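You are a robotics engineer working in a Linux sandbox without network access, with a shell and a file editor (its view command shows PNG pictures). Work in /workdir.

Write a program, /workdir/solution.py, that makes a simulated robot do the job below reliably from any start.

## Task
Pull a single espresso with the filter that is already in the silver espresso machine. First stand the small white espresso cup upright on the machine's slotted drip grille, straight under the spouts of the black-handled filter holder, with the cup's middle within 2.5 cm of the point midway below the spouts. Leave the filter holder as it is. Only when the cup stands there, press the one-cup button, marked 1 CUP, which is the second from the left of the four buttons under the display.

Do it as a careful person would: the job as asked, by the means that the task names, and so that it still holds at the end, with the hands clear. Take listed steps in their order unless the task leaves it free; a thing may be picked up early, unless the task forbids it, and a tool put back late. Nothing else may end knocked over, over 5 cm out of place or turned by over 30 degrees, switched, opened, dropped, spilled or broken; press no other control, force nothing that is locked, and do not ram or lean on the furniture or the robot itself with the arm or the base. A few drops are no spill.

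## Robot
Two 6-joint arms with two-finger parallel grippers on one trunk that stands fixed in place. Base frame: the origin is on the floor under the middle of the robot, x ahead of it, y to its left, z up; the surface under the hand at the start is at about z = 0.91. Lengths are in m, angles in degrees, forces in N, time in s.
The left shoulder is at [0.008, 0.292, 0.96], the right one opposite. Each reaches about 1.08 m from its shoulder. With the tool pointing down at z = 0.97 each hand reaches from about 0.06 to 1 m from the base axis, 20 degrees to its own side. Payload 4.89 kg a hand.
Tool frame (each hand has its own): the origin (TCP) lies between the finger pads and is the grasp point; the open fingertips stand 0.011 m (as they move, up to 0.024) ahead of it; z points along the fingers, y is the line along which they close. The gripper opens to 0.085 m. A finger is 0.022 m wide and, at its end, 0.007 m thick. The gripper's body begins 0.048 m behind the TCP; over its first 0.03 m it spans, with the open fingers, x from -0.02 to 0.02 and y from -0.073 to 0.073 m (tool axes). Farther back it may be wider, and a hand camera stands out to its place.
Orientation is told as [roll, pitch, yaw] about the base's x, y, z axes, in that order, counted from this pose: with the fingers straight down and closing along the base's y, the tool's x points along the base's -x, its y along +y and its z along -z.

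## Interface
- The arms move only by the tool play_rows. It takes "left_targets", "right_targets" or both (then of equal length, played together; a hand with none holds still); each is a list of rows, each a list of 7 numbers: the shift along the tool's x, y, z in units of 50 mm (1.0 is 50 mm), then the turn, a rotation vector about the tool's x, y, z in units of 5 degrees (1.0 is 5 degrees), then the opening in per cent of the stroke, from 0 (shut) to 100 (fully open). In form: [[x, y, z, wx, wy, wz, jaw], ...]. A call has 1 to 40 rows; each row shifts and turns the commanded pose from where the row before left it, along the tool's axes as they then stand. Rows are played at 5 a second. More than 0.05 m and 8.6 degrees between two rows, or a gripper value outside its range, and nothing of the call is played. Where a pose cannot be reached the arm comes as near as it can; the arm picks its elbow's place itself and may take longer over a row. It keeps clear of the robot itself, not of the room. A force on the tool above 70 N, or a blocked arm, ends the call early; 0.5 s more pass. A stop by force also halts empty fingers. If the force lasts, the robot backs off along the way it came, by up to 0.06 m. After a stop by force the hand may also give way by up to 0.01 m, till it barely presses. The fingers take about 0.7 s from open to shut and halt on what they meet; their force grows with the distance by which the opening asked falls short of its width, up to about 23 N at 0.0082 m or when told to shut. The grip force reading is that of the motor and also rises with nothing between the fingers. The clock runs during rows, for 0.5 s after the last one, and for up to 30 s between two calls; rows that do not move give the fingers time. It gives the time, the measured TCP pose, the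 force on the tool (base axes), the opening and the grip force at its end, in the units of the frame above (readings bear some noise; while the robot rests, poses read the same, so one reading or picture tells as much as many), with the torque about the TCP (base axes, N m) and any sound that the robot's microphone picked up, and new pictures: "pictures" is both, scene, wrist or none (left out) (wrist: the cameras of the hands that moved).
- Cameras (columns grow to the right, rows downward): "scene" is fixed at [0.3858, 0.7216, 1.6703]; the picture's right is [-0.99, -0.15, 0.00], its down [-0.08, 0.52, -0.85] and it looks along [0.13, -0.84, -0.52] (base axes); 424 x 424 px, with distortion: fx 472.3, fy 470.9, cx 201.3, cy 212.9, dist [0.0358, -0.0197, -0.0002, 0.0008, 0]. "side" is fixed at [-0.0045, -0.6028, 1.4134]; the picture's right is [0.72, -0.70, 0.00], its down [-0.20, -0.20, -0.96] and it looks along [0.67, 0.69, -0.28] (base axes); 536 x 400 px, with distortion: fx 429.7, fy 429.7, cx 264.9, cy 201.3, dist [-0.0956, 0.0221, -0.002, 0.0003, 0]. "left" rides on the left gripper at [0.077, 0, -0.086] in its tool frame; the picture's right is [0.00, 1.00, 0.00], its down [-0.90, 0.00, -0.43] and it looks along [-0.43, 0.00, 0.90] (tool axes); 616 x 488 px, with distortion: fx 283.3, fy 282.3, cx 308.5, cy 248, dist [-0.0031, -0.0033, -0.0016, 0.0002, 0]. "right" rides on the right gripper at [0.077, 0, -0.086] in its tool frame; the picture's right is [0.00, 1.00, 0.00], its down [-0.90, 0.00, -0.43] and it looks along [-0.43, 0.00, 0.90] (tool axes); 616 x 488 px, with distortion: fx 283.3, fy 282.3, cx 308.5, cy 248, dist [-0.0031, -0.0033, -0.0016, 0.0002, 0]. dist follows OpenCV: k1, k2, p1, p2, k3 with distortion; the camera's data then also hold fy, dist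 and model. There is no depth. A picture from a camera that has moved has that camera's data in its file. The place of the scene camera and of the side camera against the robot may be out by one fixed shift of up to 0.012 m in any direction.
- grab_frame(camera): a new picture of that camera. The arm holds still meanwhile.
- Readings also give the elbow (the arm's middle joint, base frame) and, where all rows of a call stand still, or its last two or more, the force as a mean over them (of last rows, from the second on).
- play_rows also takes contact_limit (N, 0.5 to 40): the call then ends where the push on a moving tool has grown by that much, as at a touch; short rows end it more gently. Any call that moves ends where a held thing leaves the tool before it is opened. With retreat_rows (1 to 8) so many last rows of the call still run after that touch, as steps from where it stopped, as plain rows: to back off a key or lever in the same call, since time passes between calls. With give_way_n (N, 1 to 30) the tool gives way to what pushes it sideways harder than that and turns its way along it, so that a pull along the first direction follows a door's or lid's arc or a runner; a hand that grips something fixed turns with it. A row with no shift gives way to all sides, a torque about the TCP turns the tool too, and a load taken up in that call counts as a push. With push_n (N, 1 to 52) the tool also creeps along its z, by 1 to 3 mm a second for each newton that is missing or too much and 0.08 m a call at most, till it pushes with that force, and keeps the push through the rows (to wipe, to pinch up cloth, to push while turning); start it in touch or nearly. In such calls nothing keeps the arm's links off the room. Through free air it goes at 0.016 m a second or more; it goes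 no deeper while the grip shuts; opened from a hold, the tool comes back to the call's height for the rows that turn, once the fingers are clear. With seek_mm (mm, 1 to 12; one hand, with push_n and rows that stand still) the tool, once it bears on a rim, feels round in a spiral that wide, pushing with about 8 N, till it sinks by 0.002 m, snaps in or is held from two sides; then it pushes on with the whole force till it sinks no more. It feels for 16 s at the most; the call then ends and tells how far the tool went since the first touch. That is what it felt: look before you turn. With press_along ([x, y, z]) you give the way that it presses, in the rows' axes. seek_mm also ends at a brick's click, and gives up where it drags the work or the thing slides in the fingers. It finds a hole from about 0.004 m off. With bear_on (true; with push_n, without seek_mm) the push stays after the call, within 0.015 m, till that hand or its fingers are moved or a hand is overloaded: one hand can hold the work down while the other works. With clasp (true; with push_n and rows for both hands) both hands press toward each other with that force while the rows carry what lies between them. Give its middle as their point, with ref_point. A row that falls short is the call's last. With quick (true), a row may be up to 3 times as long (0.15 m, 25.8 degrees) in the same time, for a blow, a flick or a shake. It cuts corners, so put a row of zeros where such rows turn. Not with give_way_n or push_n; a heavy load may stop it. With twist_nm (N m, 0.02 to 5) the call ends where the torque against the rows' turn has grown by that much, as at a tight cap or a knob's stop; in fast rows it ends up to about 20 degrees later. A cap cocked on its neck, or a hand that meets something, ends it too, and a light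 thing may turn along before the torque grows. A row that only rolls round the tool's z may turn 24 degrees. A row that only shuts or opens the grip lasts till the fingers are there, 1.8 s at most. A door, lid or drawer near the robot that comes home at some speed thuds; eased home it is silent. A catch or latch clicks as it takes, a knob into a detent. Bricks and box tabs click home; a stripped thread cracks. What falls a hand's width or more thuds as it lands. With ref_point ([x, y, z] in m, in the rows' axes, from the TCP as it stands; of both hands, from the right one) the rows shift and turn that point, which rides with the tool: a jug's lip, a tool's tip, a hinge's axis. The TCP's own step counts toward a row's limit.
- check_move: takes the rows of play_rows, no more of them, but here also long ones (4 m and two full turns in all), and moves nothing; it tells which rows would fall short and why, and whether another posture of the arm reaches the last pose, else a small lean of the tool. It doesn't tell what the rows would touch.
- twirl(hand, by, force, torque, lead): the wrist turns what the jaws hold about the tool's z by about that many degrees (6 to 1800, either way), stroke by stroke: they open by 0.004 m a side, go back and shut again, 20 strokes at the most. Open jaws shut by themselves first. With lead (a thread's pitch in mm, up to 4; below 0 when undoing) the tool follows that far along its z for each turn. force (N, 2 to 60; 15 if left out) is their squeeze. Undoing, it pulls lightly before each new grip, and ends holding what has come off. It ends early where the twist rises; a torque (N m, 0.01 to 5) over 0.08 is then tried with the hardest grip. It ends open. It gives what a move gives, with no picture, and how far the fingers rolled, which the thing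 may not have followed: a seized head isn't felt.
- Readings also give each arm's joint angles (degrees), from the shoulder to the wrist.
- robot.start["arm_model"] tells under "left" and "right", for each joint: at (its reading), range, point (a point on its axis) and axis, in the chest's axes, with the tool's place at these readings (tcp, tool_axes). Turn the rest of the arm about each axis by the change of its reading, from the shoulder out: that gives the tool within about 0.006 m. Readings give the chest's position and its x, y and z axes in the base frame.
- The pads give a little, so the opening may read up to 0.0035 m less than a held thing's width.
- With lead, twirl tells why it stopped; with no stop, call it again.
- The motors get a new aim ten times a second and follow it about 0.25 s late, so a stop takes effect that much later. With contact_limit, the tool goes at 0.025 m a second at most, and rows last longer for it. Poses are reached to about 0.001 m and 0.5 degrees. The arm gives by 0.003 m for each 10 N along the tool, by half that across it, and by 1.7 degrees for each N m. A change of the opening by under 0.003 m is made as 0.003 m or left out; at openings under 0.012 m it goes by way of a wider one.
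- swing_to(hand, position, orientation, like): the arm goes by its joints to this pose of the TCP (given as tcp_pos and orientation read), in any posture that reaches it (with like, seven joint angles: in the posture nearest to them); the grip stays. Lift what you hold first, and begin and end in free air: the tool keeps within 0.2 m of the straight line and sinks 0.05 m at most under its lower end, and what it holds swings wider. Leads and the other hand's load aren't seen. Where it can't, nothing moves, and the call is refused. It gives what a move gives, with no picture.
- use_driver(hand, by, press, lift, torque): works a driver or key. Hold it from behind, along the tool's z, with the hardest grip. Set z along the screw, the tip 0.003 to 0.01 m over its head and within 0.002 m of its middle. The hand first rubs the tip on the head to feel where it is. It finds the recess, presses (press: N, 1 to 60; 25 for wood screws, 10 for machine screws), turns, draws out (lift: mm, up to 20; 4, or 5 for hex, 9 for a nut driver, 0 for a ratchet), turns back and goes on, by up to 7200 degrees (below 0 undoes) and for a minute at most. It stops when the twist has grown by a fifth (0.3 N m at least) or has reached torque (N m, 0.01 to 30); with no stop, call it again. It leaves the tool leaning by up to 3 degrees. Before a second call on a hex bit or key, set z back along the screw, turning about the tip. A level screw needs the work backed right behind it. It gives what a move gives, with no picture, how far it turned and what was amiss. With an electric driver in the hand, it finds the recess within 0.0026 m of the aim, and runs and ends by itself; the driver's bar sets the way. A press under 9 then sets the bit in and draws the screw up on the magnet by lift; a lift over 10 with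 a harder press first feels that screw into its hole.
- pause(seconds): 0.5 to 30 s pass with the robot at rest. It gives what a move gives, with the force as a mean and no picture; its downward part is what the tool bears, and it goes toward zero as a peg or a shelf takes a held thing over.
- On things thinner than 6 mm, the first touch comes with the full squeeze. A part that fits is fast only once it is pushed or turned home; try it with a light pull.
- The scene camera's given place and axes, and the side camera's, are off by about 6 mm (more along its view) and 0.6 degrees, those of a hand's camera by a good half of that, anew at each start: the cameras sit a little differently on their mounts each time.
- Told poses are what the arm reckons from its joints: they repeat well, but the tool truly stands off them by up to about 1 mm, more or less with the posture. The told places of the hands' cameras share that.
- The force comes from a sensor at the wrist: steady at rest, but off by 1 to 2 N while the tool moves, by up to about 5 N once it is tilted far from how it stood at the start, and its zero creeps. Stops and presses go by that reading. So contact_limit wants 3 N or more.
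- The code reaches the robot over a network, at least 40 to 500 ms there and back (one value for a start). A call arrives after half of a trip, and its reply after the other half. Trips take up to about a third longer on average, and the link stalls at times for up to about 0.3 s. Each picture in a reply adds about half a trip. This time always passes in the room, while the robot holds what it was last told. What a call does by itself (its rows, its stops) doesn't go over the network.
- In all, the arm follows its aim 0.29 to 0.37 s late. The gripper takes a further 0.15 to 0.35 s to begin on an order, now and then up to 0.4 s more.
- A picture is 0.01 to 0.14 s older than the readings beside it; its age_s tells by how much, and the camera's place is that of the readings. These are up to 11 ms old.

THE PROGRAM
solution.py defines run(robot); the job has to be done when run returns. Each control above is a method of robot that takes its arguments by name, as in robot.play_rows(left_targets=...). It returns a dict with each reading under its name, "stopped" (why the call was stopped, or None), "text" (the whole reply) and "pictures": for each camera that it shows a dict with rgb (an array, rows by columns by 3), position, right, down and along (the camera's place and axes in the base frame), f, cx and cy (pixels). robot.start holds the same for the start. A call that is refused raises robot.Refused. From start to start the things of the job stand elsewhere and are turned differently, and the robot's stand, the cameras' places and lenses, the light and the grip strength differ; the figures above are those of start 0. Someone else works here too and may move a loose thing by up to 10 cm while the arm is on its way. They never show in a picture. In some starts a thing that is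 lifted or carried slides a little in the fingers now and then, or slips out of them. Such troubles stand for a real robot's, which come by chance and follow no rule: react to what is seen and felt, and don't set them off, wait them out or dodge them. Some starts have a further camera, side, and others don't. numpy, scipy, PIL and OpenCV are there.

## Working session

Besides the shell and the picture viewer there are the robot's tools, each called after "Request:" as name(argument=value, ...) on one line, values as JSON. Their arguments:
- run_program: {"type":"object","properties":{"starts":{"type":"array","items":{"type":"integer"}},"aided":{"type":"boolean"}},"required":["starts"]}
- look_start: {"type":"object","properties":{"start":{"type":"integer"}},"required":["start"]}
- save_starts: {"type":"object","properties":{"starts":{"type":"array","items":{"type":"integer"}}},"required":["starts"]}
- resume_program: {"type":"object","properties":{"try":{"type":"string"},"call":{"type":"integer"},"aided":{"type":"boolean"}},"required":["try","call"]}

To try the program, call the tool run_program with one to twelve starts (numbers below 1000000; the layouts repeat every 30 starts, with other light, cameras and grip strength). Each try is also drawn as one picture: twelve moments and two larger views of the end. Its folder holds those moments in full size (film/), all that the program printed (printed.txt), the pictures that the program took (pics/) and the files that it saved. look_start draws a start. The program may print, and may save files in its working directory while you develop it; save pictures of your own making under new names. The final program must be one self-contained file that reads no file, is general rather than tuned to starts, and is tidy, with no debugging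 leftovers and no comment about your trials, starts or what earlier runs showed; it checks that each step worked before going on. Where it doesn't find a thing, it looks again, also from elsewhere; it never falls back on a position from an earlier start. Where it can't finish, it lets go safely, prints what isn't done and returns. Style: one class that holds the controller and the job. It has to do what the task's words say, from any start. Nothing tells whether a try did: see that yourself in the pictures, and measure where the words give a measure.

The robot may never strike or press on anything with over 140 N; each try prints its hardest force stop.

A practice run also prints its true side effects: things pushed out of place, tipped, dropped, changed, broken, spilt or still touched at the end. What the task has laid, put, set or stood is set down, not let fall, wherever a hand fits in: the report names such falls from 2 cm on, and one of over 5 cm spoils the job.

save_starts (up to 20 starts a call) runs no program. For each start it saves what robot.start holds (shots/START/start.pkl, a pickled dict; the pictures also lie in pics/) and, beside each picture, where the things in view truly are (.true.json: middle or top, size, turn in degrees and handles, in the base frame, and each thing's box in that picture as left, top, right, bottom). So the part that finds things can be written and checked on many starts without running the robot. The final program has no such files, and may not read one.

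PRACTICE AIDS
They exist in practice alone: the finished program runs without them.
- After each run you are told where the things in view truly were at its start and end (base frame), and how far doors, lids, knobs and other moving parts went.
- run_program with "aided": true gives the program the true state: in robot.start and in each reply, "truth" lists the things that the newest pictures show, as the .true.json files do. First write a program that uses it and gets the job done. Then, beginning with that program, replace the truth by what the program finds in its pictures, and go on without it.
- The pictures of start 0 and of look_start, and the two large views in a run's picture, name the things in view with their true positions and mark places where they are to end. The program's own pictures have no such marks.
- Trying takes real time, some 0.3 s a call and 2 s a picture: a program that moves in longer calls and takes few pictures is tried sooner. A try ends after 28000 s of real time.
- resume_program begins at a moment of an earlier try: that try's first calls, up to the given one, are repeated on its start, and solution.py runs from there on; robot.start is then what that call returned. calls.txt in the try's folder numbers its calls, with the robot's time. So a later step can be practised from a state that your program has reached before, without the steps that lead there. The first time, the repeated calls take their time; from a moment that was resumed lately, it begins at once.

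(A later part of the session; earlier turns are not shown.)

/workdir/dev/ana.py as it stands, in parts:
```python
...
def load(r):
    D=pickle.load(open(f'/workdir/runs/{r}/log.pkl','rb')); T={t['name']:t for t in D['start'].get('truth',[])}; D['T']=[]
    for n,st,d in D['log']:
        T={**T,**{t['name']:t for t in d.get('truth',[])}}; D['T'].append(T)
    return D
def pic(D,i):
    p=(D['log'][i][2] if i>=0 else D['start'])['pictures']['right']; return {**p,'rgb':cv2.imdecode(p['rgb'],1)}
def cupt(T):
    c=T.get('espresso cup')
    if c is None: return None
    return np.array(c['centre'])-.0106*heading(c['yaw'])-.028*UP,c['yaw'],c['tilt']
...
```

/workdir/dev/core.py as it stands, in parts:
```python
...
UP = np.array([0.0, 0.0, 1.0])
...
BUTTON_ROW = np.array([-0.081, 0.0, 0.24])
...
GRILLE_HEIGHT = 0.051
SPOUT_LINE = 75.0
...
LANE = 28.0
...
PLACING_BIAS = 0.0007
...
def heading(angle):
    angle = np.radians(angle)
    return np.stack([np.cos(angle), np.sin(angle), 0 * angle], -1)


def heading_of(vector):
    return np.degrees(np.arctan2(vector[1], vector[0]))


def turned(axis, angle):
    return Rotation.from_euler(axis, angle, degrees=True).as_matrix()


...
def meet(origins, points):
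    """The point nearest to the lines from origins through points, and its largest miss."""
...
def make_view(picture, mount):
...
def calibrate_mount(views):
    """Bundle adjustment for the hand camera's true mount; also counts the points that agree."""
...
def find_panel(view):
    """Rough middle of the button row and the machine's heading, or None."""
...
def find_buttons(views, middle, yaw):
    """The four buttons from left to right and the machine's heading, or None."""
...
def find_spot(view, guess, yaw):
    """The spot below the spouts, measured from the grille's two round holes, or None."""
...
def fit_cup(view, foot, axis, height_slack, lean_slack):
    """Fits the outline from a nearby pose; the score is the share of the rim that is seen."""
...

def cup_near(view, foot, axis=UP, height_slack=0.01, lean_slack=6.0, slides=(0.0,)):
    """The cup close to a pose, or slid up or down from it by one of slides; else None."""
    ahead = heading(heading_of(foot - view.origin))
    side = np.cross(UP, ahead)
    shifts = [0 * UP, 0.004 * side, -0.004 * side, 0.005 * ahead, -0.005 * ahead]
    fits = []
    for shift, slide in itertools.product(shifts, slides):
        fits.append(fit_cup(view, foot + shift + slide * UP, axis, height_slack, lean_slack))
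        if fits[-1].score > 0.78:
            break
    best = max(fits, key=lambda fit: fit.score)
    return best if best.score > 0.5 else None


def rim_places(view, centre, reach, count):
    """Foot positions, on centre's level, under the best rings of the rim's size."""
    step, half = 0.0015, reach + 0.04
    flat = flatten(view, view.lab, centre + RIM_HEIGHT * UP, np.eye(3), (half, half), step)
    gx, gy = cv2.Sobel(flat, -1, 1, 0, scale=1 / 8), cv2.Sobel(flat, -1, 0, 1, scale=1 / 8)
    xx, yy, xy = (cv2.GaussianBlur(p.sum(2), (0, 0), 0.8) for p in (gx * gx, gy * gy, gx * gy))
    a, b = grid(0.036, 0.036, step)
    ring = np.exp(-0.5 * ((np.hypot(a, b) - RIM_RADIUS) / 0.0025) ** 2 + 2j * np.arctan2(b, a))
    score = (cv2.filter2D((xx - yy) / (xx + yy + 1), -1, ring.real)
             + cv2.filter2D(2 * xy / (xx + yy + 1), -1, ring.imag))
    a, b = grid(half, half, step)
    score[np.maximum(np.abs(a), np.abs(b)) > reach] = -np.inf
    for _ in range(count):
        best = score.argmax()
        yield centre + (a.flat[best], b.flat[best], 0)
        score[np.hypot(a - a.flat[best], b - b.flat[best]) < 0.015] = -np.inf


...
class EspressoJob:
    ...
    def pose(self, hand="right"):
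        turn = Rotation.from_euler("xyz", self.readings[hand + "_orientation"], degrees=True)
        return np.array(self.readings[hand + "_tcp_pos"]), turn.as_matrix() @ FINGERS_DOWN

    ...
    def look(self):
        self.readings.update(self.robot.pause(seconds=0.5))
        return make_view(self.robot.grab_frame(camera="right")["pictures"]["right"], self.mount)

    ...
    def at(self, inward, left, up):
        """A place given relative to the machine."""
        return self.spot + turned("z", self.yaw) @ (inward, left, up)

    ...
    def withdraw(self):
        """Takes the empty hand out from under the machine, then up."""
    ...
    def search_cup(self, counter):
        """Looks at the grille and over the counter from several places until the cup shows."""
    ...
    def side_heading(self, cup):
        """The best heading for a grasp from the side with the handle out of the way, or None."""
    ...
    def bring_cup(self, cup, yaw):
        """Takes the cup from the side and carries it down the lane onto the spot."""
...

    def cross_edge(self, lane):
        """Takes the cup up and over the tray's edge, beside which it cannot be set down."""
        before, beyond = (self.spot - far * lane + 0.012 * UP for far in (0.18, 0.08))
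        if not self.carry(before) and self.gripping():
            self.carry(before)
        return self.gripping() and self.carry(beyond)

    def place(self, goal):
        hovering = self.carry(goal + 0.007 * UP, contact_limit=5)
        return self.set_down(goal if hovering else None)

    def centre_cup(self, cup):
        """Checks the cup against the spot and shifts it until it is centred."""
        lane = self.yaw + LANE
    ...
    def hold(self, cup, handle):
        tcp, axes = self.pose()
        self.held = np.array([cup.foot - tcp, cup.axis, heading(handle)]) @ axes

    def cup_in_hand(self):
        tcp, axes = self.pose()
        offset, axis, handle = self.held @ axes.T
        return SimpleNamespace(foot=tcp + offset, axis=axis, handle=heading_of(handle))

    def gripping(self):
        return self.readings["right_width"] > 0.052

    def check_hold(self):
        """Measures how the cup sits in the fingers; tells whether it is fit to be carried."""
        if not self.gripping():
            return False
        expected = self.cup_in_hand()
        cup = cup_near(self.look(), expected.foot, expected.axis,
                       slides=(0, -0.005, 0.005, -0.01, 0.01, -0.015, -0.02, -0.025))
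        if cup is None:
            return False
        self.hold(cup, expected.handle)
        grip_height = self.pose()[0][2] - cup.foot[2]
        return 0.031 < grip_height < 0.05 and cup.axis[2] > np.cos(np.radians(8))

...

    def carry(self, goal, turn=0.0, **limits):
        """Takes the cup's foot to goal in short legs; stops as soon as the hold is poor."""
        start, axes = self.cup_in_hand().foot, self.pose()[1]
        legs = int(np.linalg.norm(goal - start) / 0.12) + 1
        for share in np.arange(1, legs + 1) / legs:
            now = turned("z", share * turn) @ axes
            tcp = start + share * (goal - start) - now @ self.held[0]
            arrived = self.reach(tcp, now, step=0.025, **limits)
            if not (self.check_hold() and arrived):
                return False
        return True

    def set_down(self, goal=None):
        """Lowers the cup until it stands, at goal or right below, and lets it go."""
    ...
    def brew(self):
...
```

View /tmp/g.png

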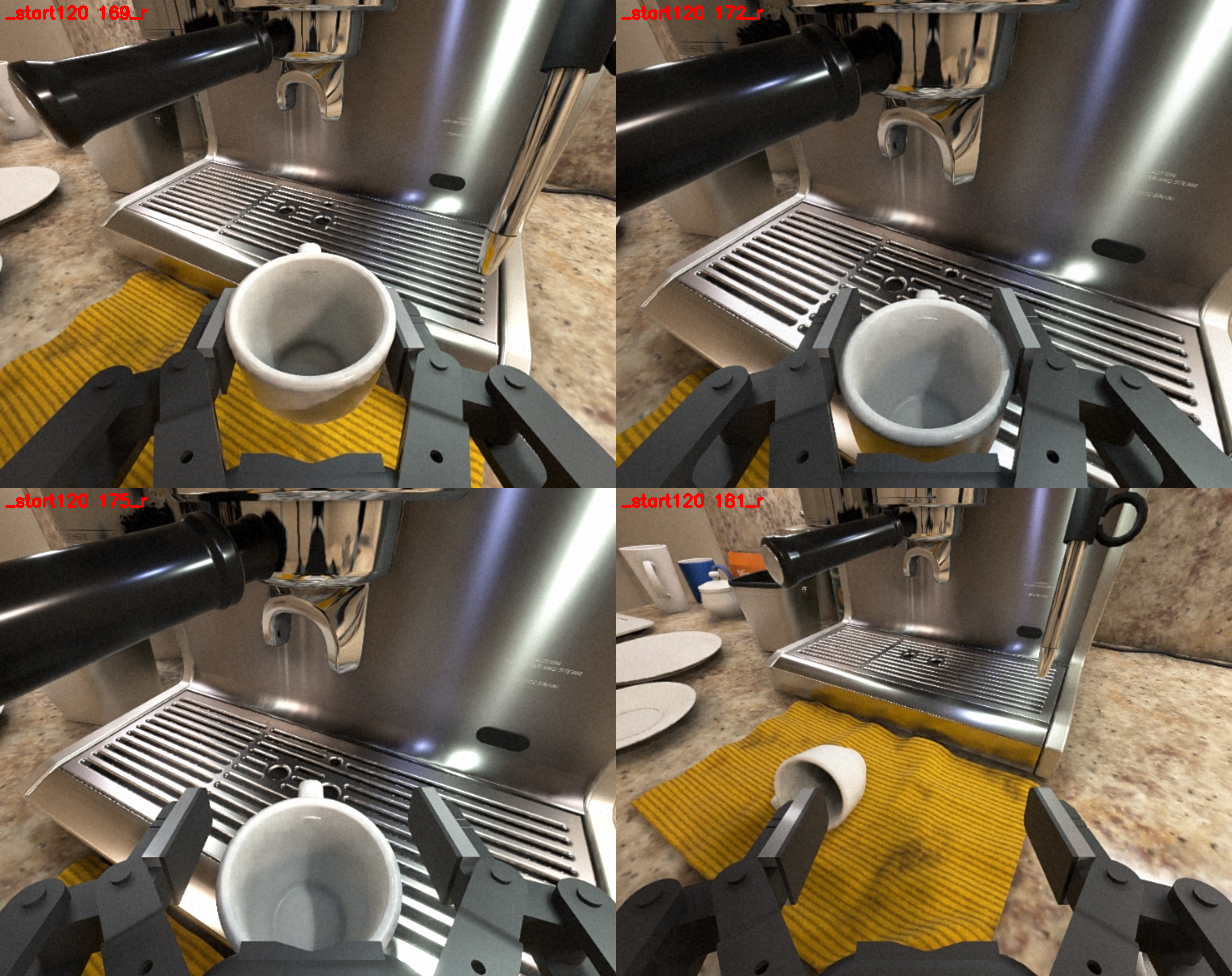

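```bash
cd /workdir/dev; cp core.py core_v1.py; python - <<'E'
s=open('core.py').read()
old=s[s.index("    def cross_edge(self, lane):"):s.index("    def place(self, goal):")]
new='''    def cross_edge(self, lane):
        """Takes the cup up and over the tray's sloping edge; tells whether the hold is good.

        The cup cannot stand on or beside that edge, so one that has slid goes on to the grille.
        """
        for far in (0.18, 0.06):
            goal = self.spot - far * lane + 0.012 * UP
            good = self.carry(goal, leg=0.2) or self.gripping() and self.carry(goal, leg=0.2)
            if not self.gripping():
                return False
        return good

'''
s=s.replace(old,new)
s=s.replace("def carry(self, goal, turn=0.0, **limits):","def carry(self, goal, turn=0.0, leg=0.11, **limits):")
s=s.replace("np.linalg.norm(goal - start) / 0.12)","np.linalg.norm(goal - start) / leg)")
open('core.py','w').write(s)
E
cat > state120.py <<'E'
import core,glob,json,cv2,numpy as np
from core import *
R='/workdir/runs/018_start120/pics/'
def P(n):
    d=json.load(open(R+'%03d_right.json'%n)); d['rgb']=cv2.imread(R+'%03d_right.png'%n)[...,::-1]
    if 'f' not in d: d['f']=d['fx']
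    return d
N=[int(p[-13:-10]) for p in sorted(glob.glob(R+'*_right.png'))][1:9]
V=[make_view(P(n),np.zeros(6)) for n in N[:6]]
panel=find_panel(V[0]); mount,_=calibrate_mount(V)
b,yaw=find_buttons([make_view(v.picture,mount) for v in V[1:]],*panel)
spot=b.mean(0)-turned('z',yaw)@BUTTON_ROW
sv=[find_spot(make_view(P(n),mount),spot,yaw) for n in N[6:8]][::-1]
st=dict(mount=mount.tolist(),spot=spot.tolist(),yaw=float(yaw),button=b[1].tolist(),spot_in_views=[s.tolist() for s in sv])
json.dump(st,open('state120.json','w')); print(np.round(spot,4),yaw)
def ray(n,px):
    v=make_view(P(n),mount); u=cv2.undistortPoints(np.array([[px]],float),v.lens,v.dist)[0,0]; return v.origin,v.origin+np.r_[u,1]@v.axes
a=[ray(169,(333,120)),ray(172,(347,183)),ray(181,(938-616,583-488))]
p,m=meet(*zip(*a)); print('right spout tip',np.round((p-spot)*1000,1),m)
for n,f in((172,(.755,.008,.961)),(175,(.755,.008,.961))):
    c=cup_near(make_view(P(n),mount),np.array(f),slides=(0,-.005,.005)); print(n,c and (np.round((c.foot-spot)*1000,1),np.round(c.axis,2),round(c.score,2)))
E
python state120.py
cat > resume_tail.py <<'E'


def run(robot):
    job = EspressoJob(robot)
    for k, v in STATE.items(): setattr(job, k, np.array(v))
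    job.yaw = float(job.yaw); job.level = True; job.jaws['right'] = 0
    job.readings.update(robot.pause(seconds=0.5))
    lane = heading(job.yaw + LANE)
    job.hold(SimpleNamespace(foot=job.pose()[0] + .004 * lane - .043 * UP, axis=UP), job.yaw + LANE)
    ch = job.check_hold
    def check():
        r = ch(); c = job.cup_in_hand()
        print('hold', r, np.round((c.foot - job.spot) * 1000), np.round(c.axis, 2), job.readings['right_width']); return r
    job.check_hold = check
    job.check_hold()
    job.carry(job.spot - 0.06 * lane + 0.012 * UP, leg=0.2) or job.gripping() and job.carry(job.spot - 0.06 * lane + 0.012 * UP, leg=0.2)
    cup = job.set_down()
    print('down', cup and (np.round((cup.foot - job.spot) * 1000), np.round(cup.axis, 2)))
    job.withdraw()
    cup = job.bring_cup(cup, job.yaw + LANE)
    print('centred', job.centre_cup(cup))
    job.brew()
E
(cat core.py; echo; echo "STATE = $(cat state120.json)"; cat resume_tail.py) > ../solution.py
```

```text
[0.8389 0.0512 0.9616] -0.21943167294662658
right spout tip [-14.6 -24.6  89.2] 0.0037387250926442313
172 (array([-91.2, -45.9,   3. ]), array([0.17, 0.08, 0.98]), np.float64(0.67))
175 (array([-89.5, -43.2,  -1.1]), array([ 0.  , -0.05,  1.  ]), np.float64(0.57))
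```

Request:
resume_program(try="018_start120", call=144)

```text
start 120: the program crashed; ended at 213 s after 15 calls; force stops 0; side effects: none; picture: runs/019_start120/film.png
truly, at the start (base frame, m): espresso cup middle [0.434, -0.04, 0.938], turned -24.0 degrees; brewing spot top [0.837, 0.05, 0.961], turned -90.0 degrees; one-cup button middle [0.757, 0.067, 1.202], slid to -0.0 (shut 0.0, open 0.002); hot water button middle [0.757, -0.001, 1.202], slid to -0.0 (shut 0.0, open 0.002); steam knob middle [0.785, -0.088, 1.228], turned to 0.0 degrees (shut 0.0, open 90.0); two-cup button middle [0.757, 0.033, 1.202], slid to -0.0 (shut 0.0, open 0.002); power button middle [0.757, 0.101, 1.202], slid to -0.0 (shut 0.0, open 0.002)
truly, at the end (base frame, m): espresso cup middle [0.771, 0.016, 0.989], turned 27.0 degrees; brewing spot top [0.837, 0.05, 0.961], turned -90.0 degrees; one-cup button middle [0.757, 0.067, 1.202], slid to -0.0 (shut 0.0, open 0.002); steam wand middle [0.803, -0.099, 1.093], turned to -0.0 degrees (shut 0.0, open 38.0); yellow microfibre cloth middle [0.623, 0.025, 0.915], its own corners [[0.532, 0.179, 0.916], [0.53, -0.11, 0.925], [0.717, -0.13, 0.914], [0.724, 0.173, 0.913]], 97% lying open; hot water button middle [0.757, -0.001, 1.202], slid to -0.0 (shut 0.0, open 0.002); two-cup button middle [0.757, 0.033, 1.202], slid to -0.0 (shut 0.0, open 0.002); portafilter middle [0.776, 0.068, 1.088], turned -105.0 degrees; steam knob middle [0.785, -0.088, 1.228], turned to 0.0 degrees (shut 0.0, open 90.0); double filter basket middle [0.605, -0.225, 0.923], turned -90.0 degrees; drip tray middle [0.802, 0.05, 0.939], turned -90.0 degrees; power button middle [0.757, 0.101, 1.202], slid to -0.0 (shut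 0.0, open 0.002); drip grille middle [0.816, 0.05, 0.957], turned -90.0 degrees; blind filter basket middle [0.59, -0.315, 0.922], turned -90.0 degrees; grind button middle [0.795, 0.188, 1.185], slid to -0.0 (shut 0.0, open 0.002); grind size dial middle [0.785, 0.188, 1.238], turned to 60.0 degrees (shut 0.0, open 120.0)
truly, parts that move: one-cup button slides from 0 (shut) to 2 (open) mm: -0 at the start, -0 to -0 on the way, -0 at the end; hot water button slides from 0 (shut) to 2 (open) mm: -0 at the start, -0 to -0 on the way, -0 at the end; steam knob turns from 0 (shut) to 90 (open) degrees: 0 at the start, 0 to 0 on the way, 0 at the end; two-cup button slides from 0 (shut) to 2 (open) mm: -0 at the start, -0 to -0 on the way, -0 at the end; power button slides from 0 (shut) to 2 (open) mm: -0 at the start, -0 to -0 on the way, -0 at the end; steam wand turns from 0 (shut) to 38 (open) degrees: -0 at the start, -0 to -0 on the way, -0 at the end; grind size dial turns from 0 (shut) to 120 (open) degrees: 60 at the start, 60 to 60 on the way, 60 at the end; grind button slides from 0 (shut) to 2 (open) mm: -0 at the start, -0 to -0 on the way, -0 at the end
hold False [-71. -36.  13.] [-0.  0.  1.] 0.0601
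hold False [-54. -28.  12.] [0. 0. 1.] 0.0601
hold False [-53. -28.  12.] [0. 0. 1.] 0.0601
down None
Traceback (most recent call last):
  File "solution.py", line 881, in run
    cup = job.bring_cup(cup, job.yaw + LANE)
  File "solution.py", line 696, in bring_cup
    on_grille = self.outside(cup.foot) < 0.11
                             ^^^^^^^^
AttributeError: 'NoneType' object has no attribute 'foot'
```

```bash
cd /workdir/dev; python - <<'E'
s=open('core.py').read()
old=s[s.index("def cup_near("):s.index("def rim_places(")]
new='''def cup_near(view, foot, axis=UP, height_slack=0.01, lean_slack=6.0, gripped=False):
    """The cup close to a pose, or None; a gripped one may have slid farther between the pads."""
    ahead = heading(heading_of(foot - view.origin))
    shifts = [(0, 0), (0, 0.004), (0, -0.004), (0.005, 0), (-0.005, 0)]
    slides = [0]
    if gripped:
        shifts += [(0.012, 0), (-0.012, 0), (-0.02, 0)]
        slides += [-0.005, 0.005, -0.01, 0.01, -0.015, -0.02, -0.025]
    fits = []
    for (forward, aside), slide in itertools.product(shifts, slides):
        guess = foot + forward * ahead + aside * np.cross(UP, ahead) + slide * UP
        fits.append(fit_cup(view, guess, axis, height_slack, lean_slack))
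        if fits[-1].score > 0.78:
            break
    best = max(fits, key=lambda fit: fit.score)
    return best if best.score > 0.5 else None


'''
s=s.replace(old,new)
s=s.replace('''        cup = cup_near(self.look(), expected.foot, expected.axis,
                       slides=(0, -0.005, 0.005, -0.01, 0.01, -0.015, -0.02, -0.025))
''','''        cup = cup_near(self.look(), expected.foot, expected.axis, gripped=True)
''')
s=s.replace("for far in (0.18, 0.06):","for far in (0.18, 0.05):")
open('core.py','w').write(s)
E
cat > holdtest.py <<'E'
from ana import *
import os,time,core_v1
from scipy.spatial.transform import Rotation as Ro
from multiprocessing import Pool
cv2.setNumThreads(1)
def one(r):
    D=load(r); J=D['job']; L=D['log']; notes={i-1:x for i,n,x in D['notes'] if n=='cup_near'}; held=None; out=[]
    for i,(n,st,d) in enumerate(L):
        if 'right_tcp_pos' in d: tcp=np.array(d['right_tcp_pos']); A=Ro.from_euler('xyz',d['right_orientation'],degrees=True).as_matrix()@core.FINGERS_DOWN
        if n!='grab_frame' or i not in notes: continue
        old=notes[i]
        if 'check_hold' in st and 'grasp' not in st and held is not None:
            t=time.process_time(); new=core.cup_near(core.make_view(pic(D,i),J['mount']),tcp+A@held[0],A@held[1],gripped=True); t=time.process_time()-t
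            ct=cupt(D['T'][i]); e=lambda c:None if c is None or ct is None else (np.round((c.foot+.028*c.axis-ct[0]-.028*UP)*1000,1),round(float(c.score),2))
            dif=9 if (old is None)!=(new is None) else 0 if old is None else 1000*np.linalg.norm(old.foot-new.foot)
            out.append((r,i,dif,t,e(old),e(new),ct and ct[2]))
        if 'check_hold' in st and old is not None: held=np.array([old.foot-tcp,old.axis])@A
    return out
R=[os.path.basename(r) for r in sorted(glob.glob('/workdir/runs/01[3-6]_start*'))]
O=sum(Pool(2).map(one,R),[])
print(len(O),'max time',max(o[3] for o in O))
for o in O:
    if o[2]>.7: print(*o)
E
python holdtest.py
```

```text
230 max time 1.1995641300000024
013_start18 42 0.9975544258312458 0.8377343789999996 (array([1.6, 0.1, 0.7]), 0.63) (array([1. , 0.1, 1.2]), 0.63) 2
013_start6 44 0.992657602341641 0.8451392100000001 (array([-1.6, -1.4, -0.3]), 0.68) (array([-1.3, -0.8,  0.2]), 0.67) 0
014_start23 47 1.187264973960732 0.8826082600000014 (array([2.5, 1.6, 0.5]), 0.69) (array([1.7, 1.2, 1. ]), 0.7) 0
014_start25 47 2.7768701364926 0.8261193000000002 (array([ 3.7, -1.5, -0.6]), 0.65) (array([ 2.7, -0.1,  0.7]), 0.65) 0
014_start31 101 5.641606805193672 0.879173080000001 (array([1.1, 1.3, 0.6]), 0.58) (array([ 3.7, -1. , -1. ]), 0.58) 5
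015_start64 48 5.349317070879981 0.983500749000001 (array([ 3.5,  2.3, -2.3]), 0.57) (array([0.8, 1.4, 1. ]), 0.69) 7
```

```bash
cd /workdir/dev; cat > resume_tail.py <<'E'


def run(robot):
    job = EspressoJob(robot)
    for k, v in STATE.items(): setattr(job, k, np.array(v))
    job.yaw = float(job.yaw); job.level = True; job.jaws['right'] = 0
    job.readings.update(robot.pause(seconds=0.5))
    lane = heading(job.yaw + LANE)
    job.hold(SimpleNamespace(foot=job.pose()[0] + .004 * lane - .043 * UP, axis=UP), job.yaw + LANE)
    ch = job.check_hold
    def check():
        r = ch(); c = job.cup_in_hand()
        print('hold', r, np.round((c.foot - job.spot) * 1000), np.round(c.axis, 2), job.readings['right_width']); return r
    job.check_hold = check
    first = job.check_hold()
    goal = job.spot - 0.05 * lane + 0.012 * UP
    good = first and job.carry(goal, leg=0.2) or job.gripping() and job.carry(goal, leg=0.2)
    cup = job.place(job.spot_in_views[0] - PLACING_BIAS * heading(job.yaw + SPOUT_LINE)) if good else job.set_down()
    for _ in range(4):
        print('down', cup and (np.round((cup.foot - job.spot) * 1000), np.round(cup.axis, 2)))
        if cup and np.linalg.norm(cup.foot - job.spot) < .015 and job.centre_cup(cup):
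            return job.brew()
        job.withdraw()
        cup = cup or job.search_cup(job.at(-0.38, 0, -GRILLE_HEIGHT))
        cup = job.bring_cup(cup, job.side_heading(cup))
E
(cat core.py; echo; echo "STATE = $(cat state120.json)"; cat resume_tail.py) > ../solution.py; python -m py_compile ../solution.py
```

```text
(no output)
```

Request:
resume_program(try="018_start120", call=144)

```text
start 120: the program ran to its end; ended at 277 s after 58 calls; force stops 0; side effects: none; picture: runs/020_start120/film.png
truly, at the start (base frame, m): espresso cup middle [0.434, -0.04, 0.938], turned -24.0 degrees; brewing spot top [0.837, 0.05, 0.961], turned -90.0 degrees; one-cup button middle [0.757, 0.067, 1.202], slid to -0.0 (shut 0.0, open 0.002); hot water button middle [0.757, -0.001, 1.202], slid to -0.0 (shut 0.0, open 0.002); steam knob middle [0.785, -0.088, 1.228], turned to 0.0 degrees (shut 0.0, open 90.0); two-cup button middle [0.757, 0.033, 1.202], slid to -0.0 (shut 0.0, open 0.002); power button middle [0.757, 0.101, 1.202], slid to -0.0 (shut 0.0, open 0.002)
truly, at the end (base frame, m): espresso cup middle [0.848, 0.055, 0.989], turned 27.0 degrees; brewing spot top [0.838, 0.05, 0.961], turned -90.0 degrees; one-cup button middle [0.757, 0.067, 1.202], slid to -0.0 (shut 0.0, open 0.002); power button middle [0.757, 0.101, 1.202], slid to -0.0 (shut 0.0, open 0.002); two-cup button middle [0.757, 0.033, 1.202], slid to -0.0 (shut 0.0, open 0.002); hot water button middle [0.757, -0.001, 1.202], slid to -0.0 (shut 0.0, open 0.002); pressure needle middle [0.756, 0.01, 1.247], turned to 0.0 degrees (shut 0.0, open 240.0); portafilter middle [0.776, 0.068, 1.088], turned -105.0 degrees; grind size dial middle [0.785, 0.188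, 1.238], turned to 60.0 degrees (shut 0.0, open 120.0); grind button middle [0.795, 0.188, 1.185], slid to -0.0 (shut 0.0, open 0.002); steam knob middle [0.785, -0.088, 1.228], turned to 0.0 degrees (shut 0.0, open 90.0); steam wand middle [0.803, -0.099, 1.093], turned to -0.0 degrees (shut 0.0, open 38.0); yellow microfibre cloth middle [0.623, 0.025, 0.915], its own corners [[0.532, 0.179, 0.916], [0.53, -0.11, 0.925], [0.717, -0.13, 0.914], [0.724, 0.173, 0.913]], 97% lying open; drip tray middle [0.802, 0.05, 0.939], turned -90.0 degrees; drip grille middle [0.817, 0.05, 0.957], turned -90.0 degrees; hopper lid middle [0.91, 0.155, 1.38], turned -90.0 degrees
truly, parts that move: one-cup button slides from 0 (shut) to 2 (open) mm: -0 at the start, -0 to 1.5 on the way, -0 at the end; hot water button slides from 0 (shut) to 2 (open) mm: -0 at the start, -0 to -0 on the way, -0 at the end; steam knob turns from 0 (shut) to 90 (open) degrees: 0 at the start, 0 to 0 on the way, 0 at the end; two-cup button slides from 0 (shut) to 2 (open) mm: -0 at the start, -0 to -0 on the way, -0 at the end; power button slides from 0 (shut) to 2 (open) mm: -0 at the start, -0 to -0 on the way, -0 at the end; steam wand turns from 0 (shut) to 38 (open) degrees: -0 at the start, -0 to -0 on the way, -0 at the end; grind button slides from 0 (shut) to 2 (open) mm: -0 at the start, -0 to -0 on the way, -0 at the end; grind size dial turns from 0 (shut) to 120 (open) degrees: 60 at the start, 60 to 60 on the way, 60 at the end
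hold False [-91. -46.   2.] [0.16 0.08 0.98] 0.0601
hold False [-43. -24.   8.] [0.16 0.08 0.98] 0.0601
down (array([-43., -22.,  -1.]), array([-0.  , -0.04,  1.  ]))
hold True [-45. -23.   0.] [-0.01  0.01  1.  ] 0.0601
hold True [-46. -24.   8.] [-0.01  0.01  1.  ] 0.0601
hold True [-0. -1.  7.] [-0.    0.01  1.  ] 0.0601
down (array([-0., -0.,  0.]), array([-0.  ,  0.01,  1.  ]))
```

Request:
resume_program(try="018_start120", call=141)

```text
start 120: the program ran to its end; ended at 278 s after 61 calls; force stops 0; side effects: none; picture: runs/021_start120/film.png
truly, at the start (base frame, m): espresso cup middle [0.434, -0.04, 0.938], turned -24.0 degrees; brewing spot top [0.837, 0.05, 0.961], turned -90.0 degrees; one-cup button middle [0.757, 0.067, 1.202], slid to -0.0 (shut 0.0, open 0.002); hot water button middle [0.757, -0.001, 1.202], slid to -0.0 (shut 0.0, open 0.002); steam knob middle [0.785, -0.088, 1.228], turned to 0.0 degrees (shut 0.0, open 90.0); two-cup button middle [0.757, 0.033, 1.202], slid to -0.0 (shut 0.0, open 0.002); power button middle [0.757, 0.101, 1.202], slid to -0.0 (shut 0.0, open 0.002)
truly, at the end (base frame, m): espresso cup middle [0.849, 0.055, 0.989], turned 25.0 degrees; brewing spot top [0.837, 0.05, 0.961], turned -90.0 degrees; one-cup button middle [0.757, 0.067, 1.202], slid to -0.0 (shut 0.0, open 0.002); power button middle [0.757, 0.101, 1.202], slid to -0.0 (shut 0.0, open 0.002); two-cup button middle [0.757, 0.033, 1.202], slid to -0.0 (shut 0.0, open 0.002); hot water button middle [0.757, -0.001, 1.202], slid to -0.0 (shut 0.0, open 0.002); pressure needle middle [0.756, 0.01, 1.247], turned to 0.0 degrees (shut 0.0, open 240.0); portafilter middle [0.776, 0.068, 1.088], turned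 -105.0 degrees; grind size dial middle [0.785, 0.188, 1.238], turned to 60.0 degrees (shut 0.0, open 120.0); grind button middle [0.795, 0.188, 1.185], slid to -0.0 (shut 0.0, open 0.002); steam knob middle [0.785, -0.088, 1.228], turned to 0.0 degrees (shut 0.0, open 90.0); steam wand middle [0.803, -0.099, 1.093], turned to -0.0 degrees (shut 0.0, open 38.0); yellow microfibre cloth middle [0.623, 0.025, 0.915], its own corners [[0.532, 0.179, 0.916], [0.53, -0.11, 0.925], [0.717, -0.13, 0.914], [0.724, 0.173, 0.913]], 97% lying open; drip tray middle [0.802, 0.05, 0.939], turned -90.0 degrees; drip grille middle [0.816, 0.05, 0.957], turned -90.0 degrees; hopper lid middle [0.91, 0.155, 1.38], turned -90.0 degrees
truly, parts that move: one-cup button slides from 0 (shut) to 2 (open) mm: -0 at the start, -0 to 1.4 on the way, -0 at the end; hot water button slides from 0 (shut) to 2 (open) mm: -0 at the start, -0 to -0 on the way, -0 at the end; steam knob turns from 0 (shut) to 90 (open) degrees: 0 at the start, 0 to 0 on the way, 0 at the end; two-cup button slides from 0 (shut) to 2 (open) mm: -0 at the start, -0 to -0 on the way, -0 at the end; power button slides from 0 (shut) to 2 (open) mm: -0 at the start, -0 to -0 on the way, -0 at the end; steam wand turns from 0 (shut) to 38 (open) degrees: -0 at the start, -0 to -0 on the way, -0 at the end; grind size dial turns from 0 (shut) to 120 (open) degrees: 60 at the start, 60 to 60 on the way, 60 at the end; grind button slides from 0 (shut) to 2 (open) mm: -0 at the start, -0 to -0 on the way, -0 at the end
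hold True [-160.  -84.   12.] [-0.    0.03  1.  ] 0.0596
hold False [-50. -28.  -2.] [-0.1  -0.    0.99] 0.0601
hold False [-45. -22.  10.] [-0.07 -0.03  1.  ] 0.0601
down (array([-49., -24.,   0.]), array([-0.02,  0.01,  1.  ]))
hold True [-49. -24.  -0.] [-0.01  0.01  1.  ] 0.0605
hold True [-49. -24.   8.] [-0.01  0.01  1.  ] 0.0605
hold True [-0. -0.  7.] [-0.    0.01  1.  ] 0.0605
down (array([ 0., -0.,  0.]), array([0.  , 0.01, 1.  ]))
```

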